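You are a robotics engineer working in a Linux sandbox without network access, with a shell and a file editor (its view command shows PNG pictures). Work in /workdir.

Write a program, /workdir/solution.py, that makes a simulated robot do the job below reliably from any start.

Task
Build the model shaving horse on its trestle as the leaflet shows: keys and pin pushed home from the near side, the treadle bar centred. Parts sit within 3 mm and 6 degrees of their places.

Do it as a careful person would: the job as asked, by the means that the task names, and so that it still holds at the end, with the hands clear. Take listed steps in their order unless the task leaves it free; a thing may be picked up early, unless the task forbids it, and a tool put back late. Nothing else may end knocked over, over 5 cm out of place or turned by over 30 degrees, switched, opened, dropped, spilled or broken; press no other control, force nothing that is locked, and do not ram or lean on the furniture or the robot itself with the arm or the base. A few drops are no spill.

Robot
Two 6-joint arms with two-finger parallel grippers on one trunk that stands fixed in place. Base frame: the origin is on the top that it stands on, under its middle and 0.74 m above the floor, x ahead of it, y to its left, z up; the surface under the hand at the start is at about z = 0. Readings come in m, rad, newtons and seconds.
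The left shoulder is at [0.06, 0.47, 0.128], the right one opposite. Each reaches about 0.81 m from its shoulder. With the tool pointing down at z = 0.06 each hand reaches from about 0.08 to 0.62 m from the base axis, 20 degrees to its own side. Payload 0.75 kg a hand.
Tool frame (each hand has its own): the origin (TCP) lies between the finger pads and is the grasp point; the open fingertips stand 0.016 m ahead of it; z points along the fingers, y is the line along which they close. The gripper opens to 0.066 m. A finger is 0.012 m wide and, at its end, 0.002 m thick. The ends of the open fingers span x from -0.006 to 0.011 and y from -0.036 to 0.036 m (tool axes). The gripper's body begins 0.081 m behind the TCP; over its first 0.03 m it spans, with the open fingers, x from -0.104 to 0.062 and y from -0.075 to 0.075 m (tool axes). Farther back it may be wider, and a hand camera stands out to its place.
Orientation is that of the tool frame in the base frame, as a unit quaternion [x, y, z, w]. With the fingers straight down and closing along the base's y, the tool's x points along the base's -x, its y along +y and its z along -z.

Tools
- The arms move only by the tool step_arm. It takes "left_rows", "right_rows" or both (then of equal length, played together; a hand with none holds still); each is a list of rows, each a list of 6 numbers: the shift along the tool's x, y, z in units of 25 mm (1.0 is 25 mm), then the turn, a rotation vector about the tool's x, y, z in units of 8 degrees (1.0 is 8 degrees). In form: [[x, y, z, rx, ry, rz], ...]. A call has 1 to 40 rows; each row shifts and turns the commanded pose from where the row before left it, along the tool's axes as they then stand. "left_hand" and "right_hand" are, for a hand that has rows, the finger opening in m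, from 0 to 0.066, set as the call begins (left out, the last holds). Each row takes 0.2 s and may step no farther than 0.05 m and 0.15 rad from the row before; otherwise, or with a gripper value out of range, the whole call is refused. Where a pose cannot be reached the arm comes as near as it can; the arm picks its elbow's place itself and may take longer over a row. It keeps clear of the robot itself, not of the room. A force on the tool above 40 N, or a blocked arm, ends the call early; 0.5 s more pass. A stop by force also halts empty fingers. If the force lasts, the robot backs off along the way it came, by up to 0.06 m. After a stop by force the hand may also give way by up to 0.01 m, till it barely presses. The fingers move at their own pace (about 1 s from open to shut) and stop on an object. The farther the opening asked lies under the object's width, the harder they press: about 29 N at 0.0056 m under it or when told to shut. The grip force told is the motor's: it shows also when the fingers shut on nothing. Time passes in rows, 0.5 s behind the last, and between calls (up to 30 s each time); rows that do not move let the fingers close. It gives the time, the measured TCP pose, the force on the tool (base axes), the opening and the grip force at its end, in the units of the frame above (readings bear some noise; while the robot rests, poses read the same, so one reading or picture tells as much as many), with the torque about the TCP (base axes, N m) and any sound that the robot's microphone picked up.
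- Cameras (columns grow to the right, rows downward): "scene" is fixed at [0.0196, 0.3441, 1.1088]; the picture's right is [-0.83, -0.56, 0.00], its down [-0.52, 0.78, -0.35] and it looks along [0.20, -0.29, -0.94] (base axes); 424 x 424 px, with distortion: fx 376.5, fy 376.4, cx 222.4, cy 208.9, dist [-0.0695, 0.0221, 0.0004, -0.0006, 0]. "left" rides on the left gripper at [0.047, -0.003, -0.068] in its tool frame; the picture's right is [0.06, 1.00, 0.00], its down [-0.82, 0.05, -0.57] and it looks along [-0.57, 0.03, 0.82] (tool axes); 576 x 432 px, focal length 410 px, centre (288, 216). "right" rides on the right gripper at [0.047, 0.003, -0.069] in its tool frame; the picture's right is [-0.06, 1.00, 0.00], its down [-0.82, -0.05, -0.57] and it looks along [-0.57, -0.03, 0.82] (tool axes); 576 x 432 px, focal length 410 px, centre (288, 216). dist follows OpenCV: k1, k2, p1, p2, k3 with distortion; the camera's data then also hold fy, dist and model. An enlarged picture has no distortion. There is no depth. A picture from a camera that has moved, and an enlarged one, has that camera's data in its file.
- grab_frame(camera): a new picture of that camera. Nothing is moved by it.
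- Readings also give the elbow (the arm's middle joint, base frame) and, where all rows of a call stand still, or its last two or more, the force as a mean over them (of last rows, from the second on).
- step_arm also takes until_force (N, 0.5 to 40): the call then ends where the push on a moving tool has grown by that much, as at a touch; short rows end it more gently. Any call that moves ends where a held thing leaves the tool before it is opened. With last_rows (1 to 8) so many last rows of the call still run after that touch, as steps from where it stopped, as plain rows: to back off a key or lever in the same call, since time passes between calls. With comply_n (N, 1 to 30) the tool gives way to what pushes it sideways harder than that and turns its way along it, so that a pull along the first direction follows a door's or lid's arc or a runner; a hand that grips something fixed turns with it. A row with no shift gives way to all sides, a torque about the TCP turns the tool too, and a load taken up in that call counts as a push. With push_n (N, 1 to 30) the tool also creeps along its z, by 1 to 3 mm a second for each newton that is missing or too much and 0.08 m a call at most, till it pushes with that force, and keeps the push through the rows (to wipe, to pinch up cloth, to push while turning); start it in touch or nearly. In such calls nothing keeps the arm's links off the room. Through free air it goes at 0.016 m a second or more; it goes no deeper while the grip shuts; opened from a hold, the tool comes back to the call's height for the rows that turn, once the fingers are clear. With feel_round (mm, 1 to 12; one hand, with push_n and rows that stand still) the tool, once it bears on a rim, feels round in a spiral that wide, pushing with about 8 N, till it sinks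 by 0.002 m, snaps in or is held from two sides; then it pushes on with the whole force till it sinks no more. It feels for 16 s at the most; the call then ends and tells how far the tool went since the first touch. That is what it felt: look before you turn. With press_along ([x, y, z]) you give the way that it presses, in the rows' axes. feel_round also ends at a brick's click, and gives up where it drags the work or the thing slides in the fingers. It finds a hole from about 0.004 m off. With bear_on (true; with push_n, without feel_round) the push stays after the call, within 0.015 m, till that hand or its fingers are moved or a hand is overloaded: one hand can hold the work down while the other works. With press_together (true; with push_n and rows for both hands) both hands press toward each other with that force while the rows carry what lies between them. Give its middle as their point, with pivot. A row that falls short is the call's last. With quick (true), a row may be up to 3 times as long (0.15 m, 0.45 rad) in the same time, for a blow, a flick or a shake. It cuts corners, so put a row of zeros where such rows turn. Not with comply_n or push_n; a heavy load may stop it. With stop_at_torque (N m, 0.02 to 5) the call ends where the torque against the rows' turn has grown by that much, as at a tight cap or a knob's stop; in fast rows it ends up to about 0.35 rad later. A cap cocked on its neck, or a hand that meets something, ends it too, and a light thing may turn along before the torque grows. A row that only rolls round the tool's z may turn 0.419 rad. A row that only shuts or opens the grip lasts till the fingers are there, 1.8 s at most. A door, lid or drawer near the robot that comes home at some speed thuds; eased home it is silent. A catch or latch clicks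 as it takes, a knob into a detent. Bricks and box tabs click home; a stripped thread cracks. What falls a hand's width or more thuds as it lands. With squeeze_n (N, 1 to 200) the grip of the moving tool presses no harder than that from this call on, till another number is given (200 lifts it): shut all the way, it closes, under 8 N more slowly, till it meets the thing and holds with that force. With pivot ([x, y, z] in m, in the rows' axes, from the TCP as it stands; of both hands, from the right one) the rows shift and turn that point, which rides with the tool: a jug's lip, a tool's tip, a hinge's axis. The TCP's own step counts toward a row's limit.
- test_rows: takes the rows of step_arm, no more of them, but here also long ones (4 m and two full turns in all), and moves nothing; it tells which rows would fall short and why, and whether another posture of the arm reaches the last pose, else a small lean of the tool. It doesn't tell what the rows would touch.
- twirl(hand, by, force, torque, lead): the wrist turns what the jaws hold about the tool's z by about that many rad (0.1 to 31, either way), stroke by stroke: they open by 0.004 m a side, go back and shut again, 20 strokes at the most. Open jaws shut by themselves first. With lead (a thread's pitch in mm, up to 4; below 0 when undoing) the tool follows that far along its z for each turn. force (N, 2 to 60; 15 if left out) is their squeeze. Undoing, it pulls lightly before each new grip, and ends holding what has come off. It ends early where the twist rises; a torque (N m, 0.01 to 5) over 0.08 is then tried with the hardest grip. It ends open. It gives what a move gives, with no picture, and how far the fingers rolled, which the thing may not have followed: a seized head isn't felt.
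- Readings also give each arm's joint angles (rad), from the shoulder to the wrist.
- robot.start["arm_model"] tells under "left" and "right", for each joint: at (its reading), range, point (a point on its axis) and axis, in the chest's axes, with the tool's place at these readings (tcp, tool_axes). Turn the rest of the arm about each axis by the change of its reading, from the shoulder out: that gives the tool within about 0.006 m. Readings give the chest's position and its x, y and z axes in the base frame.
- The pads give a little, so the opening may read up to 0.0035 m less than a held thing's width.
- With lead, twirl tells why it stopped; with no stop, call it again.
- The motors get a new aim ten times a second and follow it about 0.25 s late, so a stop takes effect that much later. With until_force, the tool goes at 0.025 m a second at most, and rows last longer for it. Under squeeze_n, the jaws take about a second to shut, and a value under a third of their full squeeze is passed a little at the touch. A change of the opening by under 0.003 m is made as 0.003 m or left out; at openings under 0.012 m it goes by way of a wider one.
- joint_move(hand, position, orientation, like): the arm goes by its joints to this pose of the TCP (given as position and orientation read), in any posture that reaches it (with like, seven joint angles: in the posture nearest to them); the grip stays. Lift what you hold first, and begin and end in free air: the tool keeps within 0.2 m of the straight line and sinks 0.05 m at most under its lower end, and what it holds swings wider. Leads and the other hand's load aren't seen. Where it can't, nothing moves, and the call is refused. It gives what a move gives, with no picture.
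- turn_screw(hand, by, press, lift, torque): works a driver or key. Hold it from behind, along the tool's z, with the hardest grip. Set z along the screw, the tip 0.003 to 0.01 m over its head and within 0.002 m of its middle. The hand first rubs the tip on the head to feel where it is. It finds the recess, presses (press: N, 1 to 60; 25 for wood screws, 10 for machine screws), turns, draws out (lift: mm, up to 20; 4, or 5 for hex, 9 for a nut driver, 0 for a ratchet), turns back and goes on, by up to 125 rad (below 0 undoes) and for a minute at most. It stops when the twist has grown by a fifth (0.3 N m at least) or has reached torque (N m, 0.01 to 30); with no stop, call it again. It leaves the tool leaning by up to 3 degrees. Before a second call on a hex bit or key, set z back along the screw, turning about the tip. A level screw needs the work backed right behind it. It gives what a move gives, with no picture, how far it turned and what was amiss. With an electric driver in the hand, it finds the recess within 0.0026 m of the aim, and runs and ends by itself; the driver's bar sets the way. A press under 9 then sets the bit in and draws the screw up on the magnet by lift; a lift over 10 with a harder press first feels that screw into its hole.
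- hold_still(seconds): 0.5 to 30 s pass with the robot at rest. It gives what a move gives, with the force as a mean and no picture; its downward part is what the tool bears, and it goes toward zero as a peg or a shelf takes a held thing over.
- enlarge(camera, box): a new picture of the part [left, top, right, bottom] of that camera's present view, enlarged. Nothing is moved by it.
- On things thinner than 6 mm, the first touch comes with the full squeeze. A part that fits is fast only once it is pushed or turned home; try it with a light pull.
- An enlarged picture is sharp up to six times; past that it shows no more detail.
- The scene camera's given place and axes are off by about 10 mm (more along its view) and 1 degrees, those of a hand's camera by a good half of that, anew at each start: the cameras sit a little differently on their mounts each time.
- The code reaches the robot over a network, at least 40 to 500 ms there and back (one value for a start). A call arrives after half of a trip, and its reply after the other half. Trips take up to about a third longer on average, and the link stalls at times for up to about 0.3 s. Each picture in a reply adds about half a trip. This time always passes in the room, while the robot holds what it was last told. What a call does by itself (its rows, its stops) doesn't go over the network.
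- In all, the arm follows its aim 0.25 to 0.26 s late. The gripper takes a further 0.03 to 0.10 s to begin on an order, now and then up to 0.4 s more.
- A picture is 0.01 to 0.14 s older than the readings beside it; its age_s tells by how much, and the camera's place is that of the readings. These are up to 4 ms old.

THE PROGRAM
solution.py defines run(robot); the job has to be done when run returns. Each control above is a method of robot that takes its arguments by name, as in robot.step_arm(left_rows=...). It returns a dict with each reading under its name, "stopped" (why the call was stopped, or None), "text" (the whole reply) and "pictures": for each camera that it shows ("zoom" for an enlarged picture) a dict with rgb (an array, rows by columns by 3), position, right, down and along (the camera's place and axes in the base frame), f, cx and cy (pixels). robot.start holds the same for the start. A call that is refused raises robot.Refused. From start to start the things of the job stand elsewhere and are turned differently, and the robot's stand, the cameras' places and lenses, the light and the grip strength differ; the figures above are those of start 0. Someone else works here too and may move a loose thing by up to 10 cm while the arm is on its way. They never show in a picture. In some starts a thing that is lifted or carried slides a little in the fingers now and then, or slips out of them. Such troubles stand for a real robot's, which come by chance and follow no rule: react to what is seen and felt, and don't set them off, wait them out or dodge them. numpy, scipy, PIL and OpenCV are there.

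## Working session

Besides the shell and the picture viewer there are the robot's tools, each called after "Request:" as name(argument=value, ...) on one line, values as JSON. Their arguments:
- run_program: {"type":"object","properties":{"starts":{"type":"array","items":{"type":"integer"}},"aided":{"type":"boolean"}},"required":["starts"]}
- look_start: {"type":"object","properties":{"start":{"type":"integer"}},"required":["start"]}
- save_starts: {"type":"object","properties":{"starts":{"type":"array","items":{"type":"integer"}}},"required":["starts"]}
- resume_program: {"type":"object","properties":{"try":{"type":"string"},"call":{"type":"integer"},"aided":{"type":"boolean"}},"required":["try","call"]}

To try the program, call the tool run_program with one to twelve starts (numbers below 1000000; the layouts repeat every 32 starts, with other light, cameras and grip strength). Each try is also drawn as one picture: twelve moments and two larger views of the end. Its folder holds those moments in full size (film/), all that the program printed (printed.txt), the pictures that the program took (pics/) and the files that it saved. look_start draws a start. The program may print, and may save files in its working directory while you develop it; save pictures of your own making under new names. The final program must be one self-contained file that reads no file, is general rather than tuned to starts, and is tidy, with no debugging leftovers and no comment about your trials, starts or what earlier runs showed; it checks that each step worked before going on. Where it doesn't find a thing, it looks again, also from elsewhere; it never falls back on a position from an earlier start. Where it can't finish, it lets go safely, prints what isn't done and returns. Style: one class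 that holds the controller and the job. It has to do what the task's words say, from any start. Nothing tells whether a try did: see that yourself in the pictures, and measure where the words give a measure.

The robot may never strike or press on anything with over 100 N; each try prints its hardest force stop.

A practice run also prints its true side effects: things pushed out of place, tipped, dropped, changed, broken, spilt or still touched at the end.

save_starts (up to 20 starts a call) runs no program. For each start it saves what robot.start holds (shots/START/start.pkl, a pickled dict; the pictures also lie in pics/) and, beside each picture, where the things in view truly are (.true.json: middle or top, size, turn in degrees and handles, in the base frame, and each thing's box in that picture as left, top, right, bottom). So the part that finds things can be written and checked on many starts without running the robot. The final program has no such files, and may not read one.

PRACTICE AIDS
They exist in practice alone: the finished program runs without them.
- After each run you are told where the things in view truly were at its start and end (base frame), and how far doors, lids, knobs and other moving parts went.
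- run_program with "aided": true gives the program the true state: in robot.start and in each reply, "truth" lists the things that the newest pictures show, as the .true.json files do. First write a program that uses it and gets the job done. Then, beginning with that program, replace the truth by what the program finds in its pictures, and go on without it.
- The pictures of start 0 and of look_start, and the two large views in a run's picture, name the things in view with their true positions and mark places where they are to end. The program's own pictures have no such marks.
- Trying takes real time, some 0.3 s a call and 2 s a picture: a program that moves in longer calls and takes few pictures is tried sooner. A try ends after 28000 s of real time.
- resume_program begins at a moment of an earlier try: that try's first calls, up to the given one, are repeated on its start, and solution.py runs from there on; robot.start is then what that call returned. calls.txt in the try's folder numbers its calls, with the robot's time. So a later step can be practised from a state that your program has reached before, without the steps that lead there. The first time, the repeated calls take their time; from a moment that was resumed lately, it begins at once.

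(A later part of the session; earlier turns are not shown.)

```bash
cd /workdir && ls && wc -l src/*.py && free -m
```

```text
dev
ins
lg
mk.sh
mon.sh
ov
pic
pics
runs
shots
solution.py
src
start0
tr
   239 src/a_geometry.py
   137 src/b_models.py
   243 src/c_vision.py
   167 src/c_vision2.py
   217 src/d_arm.py
   289 src/f_class.py
   254 src/g_survey.py
   163 src/h_plan.py
   206 src/i_measure.py
   307 src/j_work.py
  2222 total
               total        used        free      shared  buff/cache   available
Mem:            3984         361        3392          13         473        3623
Swap:              0           0           0
```

```bash
cd /workdir && cat src/h_plan.py
```

```text
    # ------------------------------------------------------------ choosing grips

    @staticmethod
    def ease(arm, tools, fitting=False):
        """The postures for stacks of tool poses, and for each stack a cost.

        That is endless out of reach, and high near joint limits and where the arm has had trouble before.
        """
        postures = joints_for(arm.chain, tools)
        room = np.minimum(joint_room(postures), 5 * (np.nan_to_num(wrist_radius(postures)) - 0.11)).min(0)
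        smooth = np.abs(postures - postures[0]).max((0, -1)) < 0.9
        stretch = np.maximum(0.95 - postures[..., 2].min(0), 0)
        costs = 0.045 / (np.abs(room) + 0.005) + 1.2 * (1 + tools[0, ..., 2, 2]) + (12 if fitting else 3) * stretch ** 2
        for trouble in arm.troubles:
            costs += 1.5 * np.exp(-np.sum((postures[0] - trouble) ** 2, -1) / 0.3 ** 2)
        return postures, np.where((room > 0.012) & smooth, costs, np.inf)

    def grip_costs(self, arm, thing, grips, frames, lead, fitting=False):
        """For each pose of a part and each grip, the cost of taking or leaving it there and carrying it by a lead."""
        tools, boxes = frames[:, None] @ grips.tools, self.obstacles([thing], fitting)
        table, chosen = np.full(tools.shape[:2], np.inf), tools[..., 2, 2] < 0.3
        chosen[chosen] = np.all(box_distances(boxes, place(tools[chosen], HAND_BALLS[[0, 6, 8, 10], :3])) > 0.018, -1)
        tools, widths = tools[chosen], np.broadcast_to(grips.widths, chosen.shape)[chosen]
        postures, costs = self.ease(arm, np.stack([tools, tools @ RETREAT, shifted(tools, lead), shifted(tools, lead / 2)]), fitting)
        for width, stage in itertools.product(np.unique(widths), range(len(postures))):
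            balls = np.r_[HAND_BALLS, finger_balls(opening_for(width) if stage < 2 else width)]
            which = np.isfinite(costs) & (widths == width)
            rooms = free_room(arm.chain, postures[stage][which], balls, boxes)
            room = np.minimum(rooms[:, :BODY_BALLS].min(1) - 1.5 * MM, rooms[:, BODY_BALLS:].min(1))
            costs[which] += (np.where(room > 0.5 * MM, 1 * MM / (np.abs(room) + 0.5 * MM), np.inf)
                             + np.maximum(8 * MM - rooms[:, :BODY_BALLS].min(1), 0) / (1.5 * MM))
        table[chosen] = costs + np.maximum(3 * MM - place(tools, FINGER_TIP * Z[None])[:, 0, 2], 0) / (2.5 * MM)
        return table

    def way_out(self, step, side):
        return -side * self.parts[step.on].frame[:3, :3] @ step.way

    def homes(self, step):
        """The poses in which a step's part is in its place."""
        return self.parts[step.on].frame @ step.seat @ step.kind.same

    def stroke(self, arm, thing, step, side, start, end):
        """A move of a part from one depth, or from outside, to another; with each grip's cost and home pose."""
        grips, out = grips_on(thing.kind.name), self.way_out(step, side)
        frames = shifted(self.homes(step), out * end)
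        lead = out * (step.gate + STANDOFF - end) + HEADROOM if start is None else out * (start - end)
        costs = self.grip_costs(arm, thing, grips, frames, lead, True) + grips.costs
        if start is None and step.level:
            mouths = pose(place(frames, thing.kind.tip[None]) + out * (step.watched - step.gate))
            mouths = (inverse(frames[:, None] @ grips.tools @ arm.mount) @ mouths)[..., :3, 3]
            costs += 2 * (np.abs(mouths[..., 1]) > 0.46 * mouths[..., 2])
        elif start is not None and np.isfinite(costs).any():
            costs += self.grip_costs(arm, thing, grips, shifted(frames, lead), np.zeros(3)) / 2
        return Record(arm=arm, step=step, side=side, end=end, costs=costs.min(0), homes=costs.argmin(0))

    def first_strokes(self, thing, step):
        """The strokes that bring a part from outside either home, or to a pause from which it can be got home."""
        strokes = []
        for side in (1, -1) if step.kind is BAR else (1,):
            strokes += [self.stroke(arm, thing, step, side, None, 0.0) for arm in self.arms]
            if len(step.ends) > 1:
                rest = min(self.stroke(arm, thing, step, side, step.ends[1], 0.0).costs.min() for arm in self.arms)
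                pauses = [self.stroke(arm, thing, step, side, None, step.ends[-1]) for arm in self.arms if np.isfinite(rest)]
                strokes += [changed(each, costs=each.costs + rest + 1) for each in pauses]
        return strokes

    def plan_onward(self, thing, step):
        """The plan to take a part that is partway in as far as one grip can."""
        strokes, side = [], thing.stroke.side
        for end in step.ends[(step.ends < thing.depth - 4 * MM) | (step.ends == 0)]:
            strokes += [self.stroke(arm, thing, step, side, thing.depth, end) for arm in self.arms]
            if min(each.costs.min() for each in strokes) < 5:
                break
        stroke = min(strokes, key=lambda each: each.costs.min() + 100 * each.end)
        best = self.cheapest(stroke.costs, thing)
        thing.frame = thing.frame @ inverse(step.kind.same[thing.stroke.home]) @ step.kind.same[stroke.homes[best]]
        thing.stroke = changed(stroke, home=stroke.homes[best])
        return Record(cost=stroke.costs[best], arm=stroke.arm, grip=some_grips(grips_on(thing.kind.name), [best]),
                      stroke=thing.stroke)

    def cheapest(self, costs, thing):
        """The number of a low cost, chosen the more at random the more often the part has given trouble."""
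        return np.argmin(costs + thing.failures * self.random.uniform(0, 0.5, len(costs)))

    def free_spots(self, thing, height=0.0):
        """Some poses in which a part could be let go at a height over the table, with room all round."""
        balls, count = thing.kind.balls, 12000
        x, y, yaw = self.random.uniform((0.06, -0.5, -np.pi), (0.58, 0.5, np.pi), (count, 3)).T
        rests = np.array(thing.kind.rests)[self.random.integers(len(thing.kind.rests), size=count)]
        frames = pose(np.c_[x, y, np.full(count, height)], spin(Z, yaw)) @ rests @ self.random.choice(thing.kind.same, count)
        room = box_distances(self.obstacles([thing])[1:], place(frames, balls[:, :3])) - balls[:, 3]
        return frames[room.min(1) > 12 * MM]

    def best_spot(self, thing, spots, legs):
        """The spot that is cheapest for all the legs, each an arm and its grips: the cost, the pose and the first grip."""
        legs = [(arm, some_grips(grips, np.argsort(grips.costs)[:min(60, np.isfinite(grips.costs).sum())])) for arm, grips in legs]
        rough = np.zeros(len(spots))
        for arm, grips in legs:
            tools = spots[:, None] @ grips.tools
            costs = np.full(tools.shape[:2], np.inf)
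            level = (tools[..., 2, 2] < -0.3) & (place(tools, finger_balls(0.02)[:6, :3])[..., 2].min(-1) > -3 * MM)
            costs[level] = self.ease(arm, tools[level][None])[1]
            rough = rough + (costs + grips.costs).min(1, initial=np.inf)
            spots, rough = spots[np.isfinite(rough)], rough[np.isfinite(rough)]
        if not len(spots):
            return np.inf, None, None
        spots = spots[np.argsort(rough + self.random.uniform(0, 0.8, len(rough)))[:150]]
        tables = [self.grip_costs(arm, thing, grips, spots, LIFT) + grips.costs for arm, grips in legs]
        totals = sum(table.min(1) for table in tables)
        best = totals.argmin()
        return totals[best], spots[best], some_grips(legs[0][1], [tables[0][best].argmin()])

    def finishing_legs(self, thing, strokes):
        """Each arm with its grips, costed by the cheapest of its strokes."""
        grips = grips_on(thing.kind.name)
        return [(arm, changed(grips, costs=np.min([each.costs for each in strokes if each.arm is arm], 0))) for arm in self.arms]

    def plan(self, thing, strokes):
        """The arm and grip to take a loose part with, and its stroke if it need not be laid down and taken anew."""
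        grips = grips_on(thing.kind.name)
        taking = {arm.name: self.grip_costs(arm, thing, grips, thing.frame[None], LIFT)[0] for arm in self.arms}
        stroke = min(strokes, key=lambda each: (taking[each.arm.name] + each.costs).min())
        costs = taking[stroke.arm.name] + stroke.costs
        best = self.cheapest(costs, thing)
        plans = [Record(cost=costs[best], arm=stroke.arm, grip=some_grips(grips, [best]), stroke=changed(stroke, home=stroke.homes[best]))]
        if plans[0].cost > 8:
            spots = self.free_spots(thing)
            for arm, leg in itertools.product(self.arms, self.finishing_legs(thing, strokes)):
                cost, _, grip = self.best_spot(thing, spots, [(arm, changed(grips, costs=taking[arm.name] + grips.costs)), leg])
                plans.append(Record(cost=cost + 2, arm=arm, grip=grip, stroke=None))
        for askew, arm in itertools.product((False, True), self.arms):
            if min(each.cost for each in plans) > 22:
                grips = grips_on(thing.kind.name, askew)
                costs = self.grip_costs(arm, thing, grips, thing.frame[None], LIFT)[0] + grips.costs
                best = self.cheapest(costs, thing)
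                plans.append(Record(cost=costs[best] + 16, arm=arm, grip=some_grips(grips, [best]), stroke=None))
        return min(plans, key=lambda each: each.cost)

    def plan_drag(self, thing):
        """The cost, arm, pose of the tool in the part's frame and shift with which to draw a flat part to where it is easily taken."""
        model, balls, grips, count = thing.kind.model, thing.kind.balls, grips_on(thing.kind.name), 2500
        middle, floor = place(thing.frame, model.middle), place(thing.frame, model.corners)[:, 2].min()
        points = middle * [1, 1, 0] + self.random.uniform(-0.7, 0.7, (30 * count, 3)) * [model.radius, model.radius, 0]
        tops = np.array([thickness(model, thing.frame, middle + Z, points + 2.5 * MM * aside) for aside in (X, Y, -X, -Y)]).min(0)
        points = self.random.choice((points + np.outer(tops + floor, Z))[tops > 5 * MM], count)
        heading, pitch, twist = self.random.uniform((0, 0, 0), (360, 48, 360), (count, 3)).T * DEG
        axes = hand_axes(heading, pitch) @ spin(Z, twist)
        tools = pose(points - axes[:, :, 2] * FINGER_TIP + np.outer(5 * MM * np.abs(axes[:, 2, 0]), Z), axes)
        presses = grip_set(inverse(thing.frame) @ tools, np.zeros(count), 30 * length((points - middle)[:, :2], axis=1))
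        shifts = np.concatenate([spin(Z, np.arange(0, 360, 20) * DEG) @ X * far for far in (0.05, 0.09)])
        swept = place(thing.frame, balls[:, :3]) + np.linspace(0, 1, 7)[:, None, None, None] * shifts[:, None]
        room = (box_distances(self.obstacles([thing])[1:], swept) - balls[:, 3]).min(2)
        shifts = shifts[room.min(0) > np.minimum(room[0], 10 * MM) - 1 * MM]
        frames, plans = shifted(thing.frame, np.r_[np.zeros((1, 3)), shifts]), []
        taking = np.min([self.grip_costs(arm, thing, grips, frames, LIFT) + grips.costs for arm in self.arms], (0, 2))
        for arm in self.arms:
            costs = self.grip_costs(arm, thing, presses, frames, LIFT)
            costs = costs + costs[0] + presses.costs + taking[:, None]
            costs[0] = np.inf
            end, best = np.unravel_index(self.cheapest(costs.ravel(), thing), costs.shape)
            plans.append(Record(cost=costs[end, best], arm=arm, tool=presses.tools[best], shift=(frames[end] - frames[0])[:3, 3]))
        return min(plans, key=lambda each: each.cost)
```

```bash
cd /workdir && cat src/j_work.py
```

```text
    # ------------------------------------------------------------ handling parts

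    def holds(self, arm):
        """Whether a hand still has its part; if not, the part may stick in its hole, or else is lost."""
        thing = arm.load
        if thing and arm.gap < 0.4 * arm.width:
            arm.load, thing.frame, thing.state = None, self.tool(arm) @ arm.grip, 'started' if thing.depth < np.inf else 'lost'
            self.set_fingers(arm, opening_for(arm.width))
            if thing.state == 'started':
                self.withdraw(arm)
                self.check(thing, None)
        return bool(arm.load)

    def sight(self, arm, thing):
        """Measure a part against the hand that comes for it; tells whether it is where it was."""
        view, before = self.look(arm), thing.frame
        if thing.state == 'started':
            return self.measure(thing, [view])
        result = self.locate(thing, view, thing.frame)
        if result.there:
            thing.frame = result.frames[0]
            self.adopt(result.view)
        else:
            thing.state = 'lost'
        return result.there and gap_between(before, thing.frame)[0] < 12 * MM

    def reach_for(self, arm, thing, anchor, tool, opening):
        """Bring open fingers round a part, to a pose in the frame of an anchor; tells whether they are there."""
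        self.park(self.other(arm))
        if not (self.travel(arm, joints_for(arm.chain, anchor.frame @ tool @ RETREAT), opening) and self.sight(arm, thing)):
            return False
        way = (anchor.frame @ tool)[:3, 2]
        if (self.settle(arm, anchor.frame @ tool @ at(z=-25), way, 1.8 * MM) and self.glide(arm, anchor.frame @ tool @ at(z=-5))
                and (self.sight(arm, thing) or thing.state == 'started') and self.settle(arm, anchor.frame @ tool, way, tries=2)):
            return True
        self.withdraw(arm)
        return False

    def pick(self, arm, thing, grip):
        """Take a part with a grip, and lift it if it is loose; tells whether it is then in the hand."""
        tool, arm.width = grip.tools[0], grip.widths[0]
        if not self.reach_for(arm, thing, thing, tool, opening_for(arm.width)):
            return False
        if not (self.squeeze(arm) and -5 * MM < arm.gap - arm.width < 4 * MM):
            arm.troubles.append(arm.joints)
            self.set_fingers(arm, opening_for(arm.width))
            self.withdraw(arm)
            return False
        arm.grip = inverse(self.tool(arm)) @ thing.frame
        arm.grip = shifted(arm.grip, -place(arm.grip, tool[:3, 3])[1] * Y)
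        arm.load, arm.grip_share, loose, thing.state = thing, 0.7, thing.state == 'loose', 'held'
        if loose:
            self.glide(arm, shifted(self.tool(arm), LIFT))
        if self.holds(arm):
            arm.grip = self.fit_grip(arm, self.look(arm))[0]
        return self.holds(arm)

    def drag(self, thing):
        """Draw a flat part out of a tight spot with shut fingers pressed on its top; tells whether that was tried."""
        flat = len(thing.kind.same) < 3 and place(thing.frame, thing.kind.model.corners)[:, 2].max() < 35 * MM
        plan = flat and self.plan_drag(thing)
        if not (plan and np.isfinite(plan.cost)):
            return False
        if self.reach_for(plan.arm, thing, thing, plan.tool @ at(z=-3), 0.0):
            pressing = shifted(thing.frame @ plan.tool, -10 * MM * Z)
            if self.glide(plan.arm, pressing, 3 * MM):
                self.glide(plan.arm, shifted(pressing, plan.shift), 3 * MM)
            self.withdraw(plan.arm)
        thing.state = 'lost'
        return True

    def withdraw(self, arm):
        self.relax(arm)
        self.glide(arm, self.tool(arm) @ RETREAT)

    def release(self, arm, state):
        """Let go of a part that is borne by something, and draw the hand back."""
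        self.relax(arm)
        arm.load.frame, arm.load.state = self.tool(arm) @ arm.grip, state
        arm.load = None
        self.set_fingers(arm, opening_for(arm.width))
        self.withdraw(arm)

    def put_down(self, arm, legs=()):
        """Lay a held part on the table, if possible where one of the legs can take it up."""
        thing = arm.load
        held = (arm, grip_set([inverse(arm.grip)], [arm.width], [0.0]))
        self.park(self.other(arm))
        for height in np.multiply([0, 0, 4, 8, 15, 30], MM):
            spots, grips = self.free_spots(thing, height), grips_on(thing.kind.name)
            for choices in ([[leg] for leg in legs], [[(each, grips)] for each in self.arms], [[]]):
                cost, spot, _ = min([(np.inf, None, None)] + [self.best_spot(thing, spots, [held, *more]) for more in choices],
                                    key=lambda result: result[0])
                if np.isfinite(cost):
                    break
            if spot is not None and self.travel(arm, joints_for(arm.chain, shifted(spot, LIFT) @ inverse(arm.grip))):
                if self.holds(arm):
                    arm.grip = self.fit_grip(arm, self.look(arm))[0]
                    self.settle(arm, shifted(spot, 10 * MM * Z) @ inverse(arm.grip), -Z, 2.5 * MM)
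                    self.glide(arm, shifted(spot, -4 * MM * Z) @ inverse(arm.grip), 3 * MM)
                if self.holds(arm):
                    self.release(arm, 'loose')
                    thing.frame = pose(np.r_[thing.frame[:2, 3], spot[2, 3] - height], spot[:3, :3])
            if not self.holds(arm):
                return

    # ------------------------------------------------------------ fitting parts

    def on_way(self, stroke, depth, rise=1.0):
        """The pose that a stroke's part should have at a depth."""
        step = stroke.step
        rise = rise * step.rise * np.clip(depth / step.gate, 0, 1) * Z
        return shifted(self.homes(step)[stroke.home], self.way_out(step, stroke.side) * depth + rise)

    def depth_of(self, stroke, frame):
        tip = stroke.step.kind.tip
        return (place(frame, tip) - place(self.on_way(stroke, 0), tip)) @ self.way_out(stroke.step, stroke.side)

    def progress(self, thing):
        """A part's depth, how far its tip is off its way, in the trestle's axes, and by which angle it is turned off it."""
        depth, tip = self.depth_of(thing.stroke, thing.frame), thing.kind.tip
        wanted = self.on_way(thing.stroke, depth)
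        return depth, (place(thing.frame, tip) - place(wanted, tip)) @ self.trestle.frame[:3, :3], gap_between(thing.frame, wanted)[1]

    def line_up(self, arm):
        """Bring the free arm to its post, and the held part before its hole; gives that post, or None."""
        thing, stroke, step = arm.load, arm.load.stroke, arm.load.stroke.step
        focus = place(self.homes(step)[0], thing.kind.tip) + self.way_out(step, stroke.side) * step.watched
        if thing.depth == np.inf:
            first = [shifted(self.on_way(stroke, step.gate + STANDOFF), HEADROOM), self.on_way(stroke, step.gate + HOVER)]
            if not (self.park(arm) or self.holds(arm)):
                return None
        else:
            first = [self.on_way(stroke, thing.depth)] * 2
        post = self.look_on(arm, thing, focus, np.array([*first, self.on_way(stroke, stroke.end)]))
        ready = post and (thing.depth < np.inf or self.travel(arm, joints_for(arm.chain, first[0] @ inverse(arm.grip))))
        return post if ready else None

    def insert(self, arm, post):
        """Work the held part along its way to its stroke's end, measuring it after each move; tells whether it got there."""
        thing, stroke, step = arm.load, arm.load.stroke, arm.load.stroke.step
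        way = -self.way_out(step, stroke.side)
        probe, stride, beyond = np.multiply((5, 9, 1.5) if step.level else (7, 15, 4), MM)
        seated = stroke.end == 0 and thing.kind is not BAR and thing.kind is not KEY
        within = 3 * MM if stroke.end or thing.kind is KEY else min(0.7 * step.home, 2 * MM)
        tolerance, stalls, start, goal = 1.0, 0, np.inf, np.inf

        def tool_for(depth):
            return self.on_way(stroke, depth) @ inverse(arm.grip)

        for _ in range(50):
            twice = goal == np.inf and start > step.gate - 3 * MM
            if stalls > 7 or not (self.holds(arm) and self.measure_load(arm, post, twice)):
                return False
            depth, off, askew = self.progress(thing)
            if (goal < 0 and depth < within) if seated else abs(depth - stroke.end) < within:
                return True
            goal = max(goal, stroke.end)
            stalled = goal < np.inf and depth > goal + 0.6 * np.clip(start - goal, 0, 8 * MM)
            thing.depth, stalls, start, goal = depth, stalls + stalled, depth, np.inf
            deepest = -beyond * (1 + stalls / 3) if seated else stroke.end + 1 * MM * (thing.kind is KEY)
            outside = depth > step.gate - (3 if stalled else 2) * MM
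            if stalled and stalls % 2:
                goal = max(depth - probe, deepest)
                going = self.wiggle(arm, tool_for(goal), way, (2 + stalls / 3) * MM)
            elif outside and (stalled or depth > step.gate + 2 * HOVER or length([*off / step.catch, askew / (3 * DEG)]) > tolerance):
                tolerance, going = tolerance + 0.15, True
                if abs(depth - step.gate - HOVER) > HOVER:
                    going = self.approach(arm, tool_for(step.gate + 3 * HOVER), way, not stalled)
                going = going and self.settle(arm, tool_for(step.gate + HOVER), way, 0.9 * MM)
            elif outside:
                tolerance, goal = 0.8, step.gate - probe
                going = self.glide(arm, shifted(self.tool(arm), way * (depth - goal)), 3 * MM)
            elif stalled or depth < stroke.end:
                going = self.glide(arm, tool_for(max(depth + 4 * MM * stalled, stroke.end + 1 * MM)), 3 * MM)
            else:
                goal = max(depth - stride * np.clip(2 - length(off) / HOVER, 0.35, 1), deepest)
                going = self.glide(arm, tool_for(goal), 3 * MM)
            stalls += 2 * (not going)
        return False

    def carry_out(self, arm):
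        """Insert the held part, let it go and measure it; if it will not go in, lay it down again."""
        thing, stroke, step = arm.load, arm.load.stroke, arm.load.stroke.step
        for _ in range(2):
            post = self.line_up(arm)
            arrived = post is not None and self.insert(arm, post)
            if not self.holds(arm):
                return
            thing.frame, thing.failures = self.tool(arm) @ arm.grip, thing.failures + (not arrived)
            thing.depth, off, _ = self.progress(thing)
            if arrived or (length(off) < 20 * MM and thing.depth < step.borne):
                self.release(arm, 'started')
                return self.check(thing, self.both_views(arm, place(thing.frame, thing.kind.tip)), thing.kind is not KEY)
            arm.troubles.append(arm.joints)
            if (post or length(off) < 20 * MM) and thing.depth < step.gate + 2 * HOVER:
                self.glide(arm, shifted(self.tool(arm), self.way_out(step, stroke.side) * (step.gate + 3 * HOVER - thing.depth)))
            thing.depth = np.inf
        self.put_down(arm)

    def pinch(self, key):
        """Press a key home with one finger on its head and one behind its tenon; tells whether there is room for that."""
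        tenon = self.parts[key.stroke.step.on]
        middle = pose((0, -10 * MM, key.stroke.step.seat[2, 3] + 5.6 * MM))
        tools = [middle @ turned(Y, lean) @ pose(rotation=hand_axes(heading)) @ pose(-FINGER_TIP * Z)
                 for lean in np.arange(-24, 25, 4) for heading in (0, np.pi)]
        grips = grip_set(tools, [WIDE_OPEN] * len(tools), np.zeros(len(tools)))
        costs = np.array([self.grip_costs(arm, key, grips, tenon.frame[None], np.zeros(3))[0] for arm in self.arms])
        hand, best = np.unravel_index(self.cheapest(costs.ravel(), key), costs.shape)
        if not np.isfinite(costs.min()):
            return False
        arm = self.arms[hand]
        if self.reach_for(arm, key, tenon, tools[best], WIDE_OPEN):
            self.set_fingers(arm, PINCH_GAP - min(key.pinches, 3) * MM)
            key.depth, key.pinches = np.clip(arm.gap - PINCH_GAP - 1 * MM, 0, key.depth), key.pinches + 1
            self.set_fingers(arm, arm.gap + 20 * MM)
            self.withdraw(arm)
            self.check(key, [self.look(arm)])
        key.failures += key.state != 'built'
        key.pinches *= key.state != 'built'
        return True

    def check(self, part, views, finished=True):
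        """See how a part that was let go sits, and count it as built if it is in its place."""
        if not ((views and self.measure(part, views)) or self.examine(part)):
            part.state = 'lost'
            return
        step, (depth, off, askew) = part.stroke.step, self.progress(part)
        if finished and abs(depth) < step.home and length(off) < 1.8 * MM + 2 * step.play[0] and askew < 5 * DEG + step.play[4]:
            part.state = 'built'

    # ------------------------------------------------------------ the job

    def advance(self, number):
        """Make one attempt at a step: take a part, and put it in or lay it down better."""
        step, thing = LEAFLET_STEPS[number - 1], self.parts[number]
        if thing and thing.state == 'started':
            if thing.kind is KEY and thing.depth < 11 * MM and self.pinch(thing):
                return
            plan = self.plan_onward(thing, step)
        else:
            parts = [thing for thing in self.things if thing.kind is step.kind and thing.state in ('loose', 'lost')]
            for thing in parts:
                if thing.state == 'lost':
                    self.search(thing)
            known = [thing for thing in parts if thing.frame is not None] or [thing for thing in parts[:1] if self.search(thing)]
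            if not known:
                return
            strokes = self.first_strokes(known[0], step)
            thing = known[0] if len(known) == 1 else min(known, key=lambda each: self.plan(each, strokes).cost + 3 * each.failures)
            self.parts[number], thing.depth = thing, np.inf
            if not self.inspect(thing):
                thing.state = 'lost'
                return
            plan = self.plan(thing, strokes)
            if plan.cost > 30 - 4 * thing.failures and not plan.stroke and self.drag(thing):
                return
        if not (np.isfinite(plan.cost) and self.pick(plan.arm, thing, plan.grip)):
            thing.failures += 1
            if thing.state == 'started':
                self.check(thing, None)
            elif thing.state == 'loose':
                thing.state = 'lost'
        elif plan.stroke:
            thing.stroke = plan.stroke
            self.carry_out(plan.arm)
        else:
            self.put_down(plan.arm, self.finishing_legs(thing, strokes))

    def in_place(self, number):
        return self.parts[number] is not None and self.parts[number].state == 'built'

    def build(self, number):
        """Do one step of the leaflet; tells whether its part is in place."""
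        for _ in range(12):
            if self.in_place(number) or any(arm.load for arm in self.arms):
                break
            troubles = sum(thing.failures for thing in self.things)
            self.advance(number)
            if sum(thing.failures for thing in self.things) > troubles:
                self.find_trestle()
        return self.in_place(number)

    def review(self):
        """Measure again all that later work may have shaken loose; tells whether it is still in place."""
        for part in self.built[1:]:
            if any(part.kind is kind for kind in (KEY, PIN, BAR, PAD)):
                part.state = 'started'
                self.check(part, None)
        return len(self.built) == len(self.parts)

    def run(self):
        numbers = range(1, len(self.parts))
        for _ in range(4 * self.explore()):
            if not all(self.build(number) for number in numbers) or self.review():
                break
        for arm in self.arms:
            if arm.load:
                self.put_down(arm)
            self.park(arm)
        missing = [LEAFLET_STEPS[number - 1].kind.name for number in numbers if not self.in_place(number)]
        print('Not in place: ' + ', '.join(missing) + '.' if missing else 'The shaving horse is built.')


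def run(robot):
    HorseBuilder(robot).run()
```

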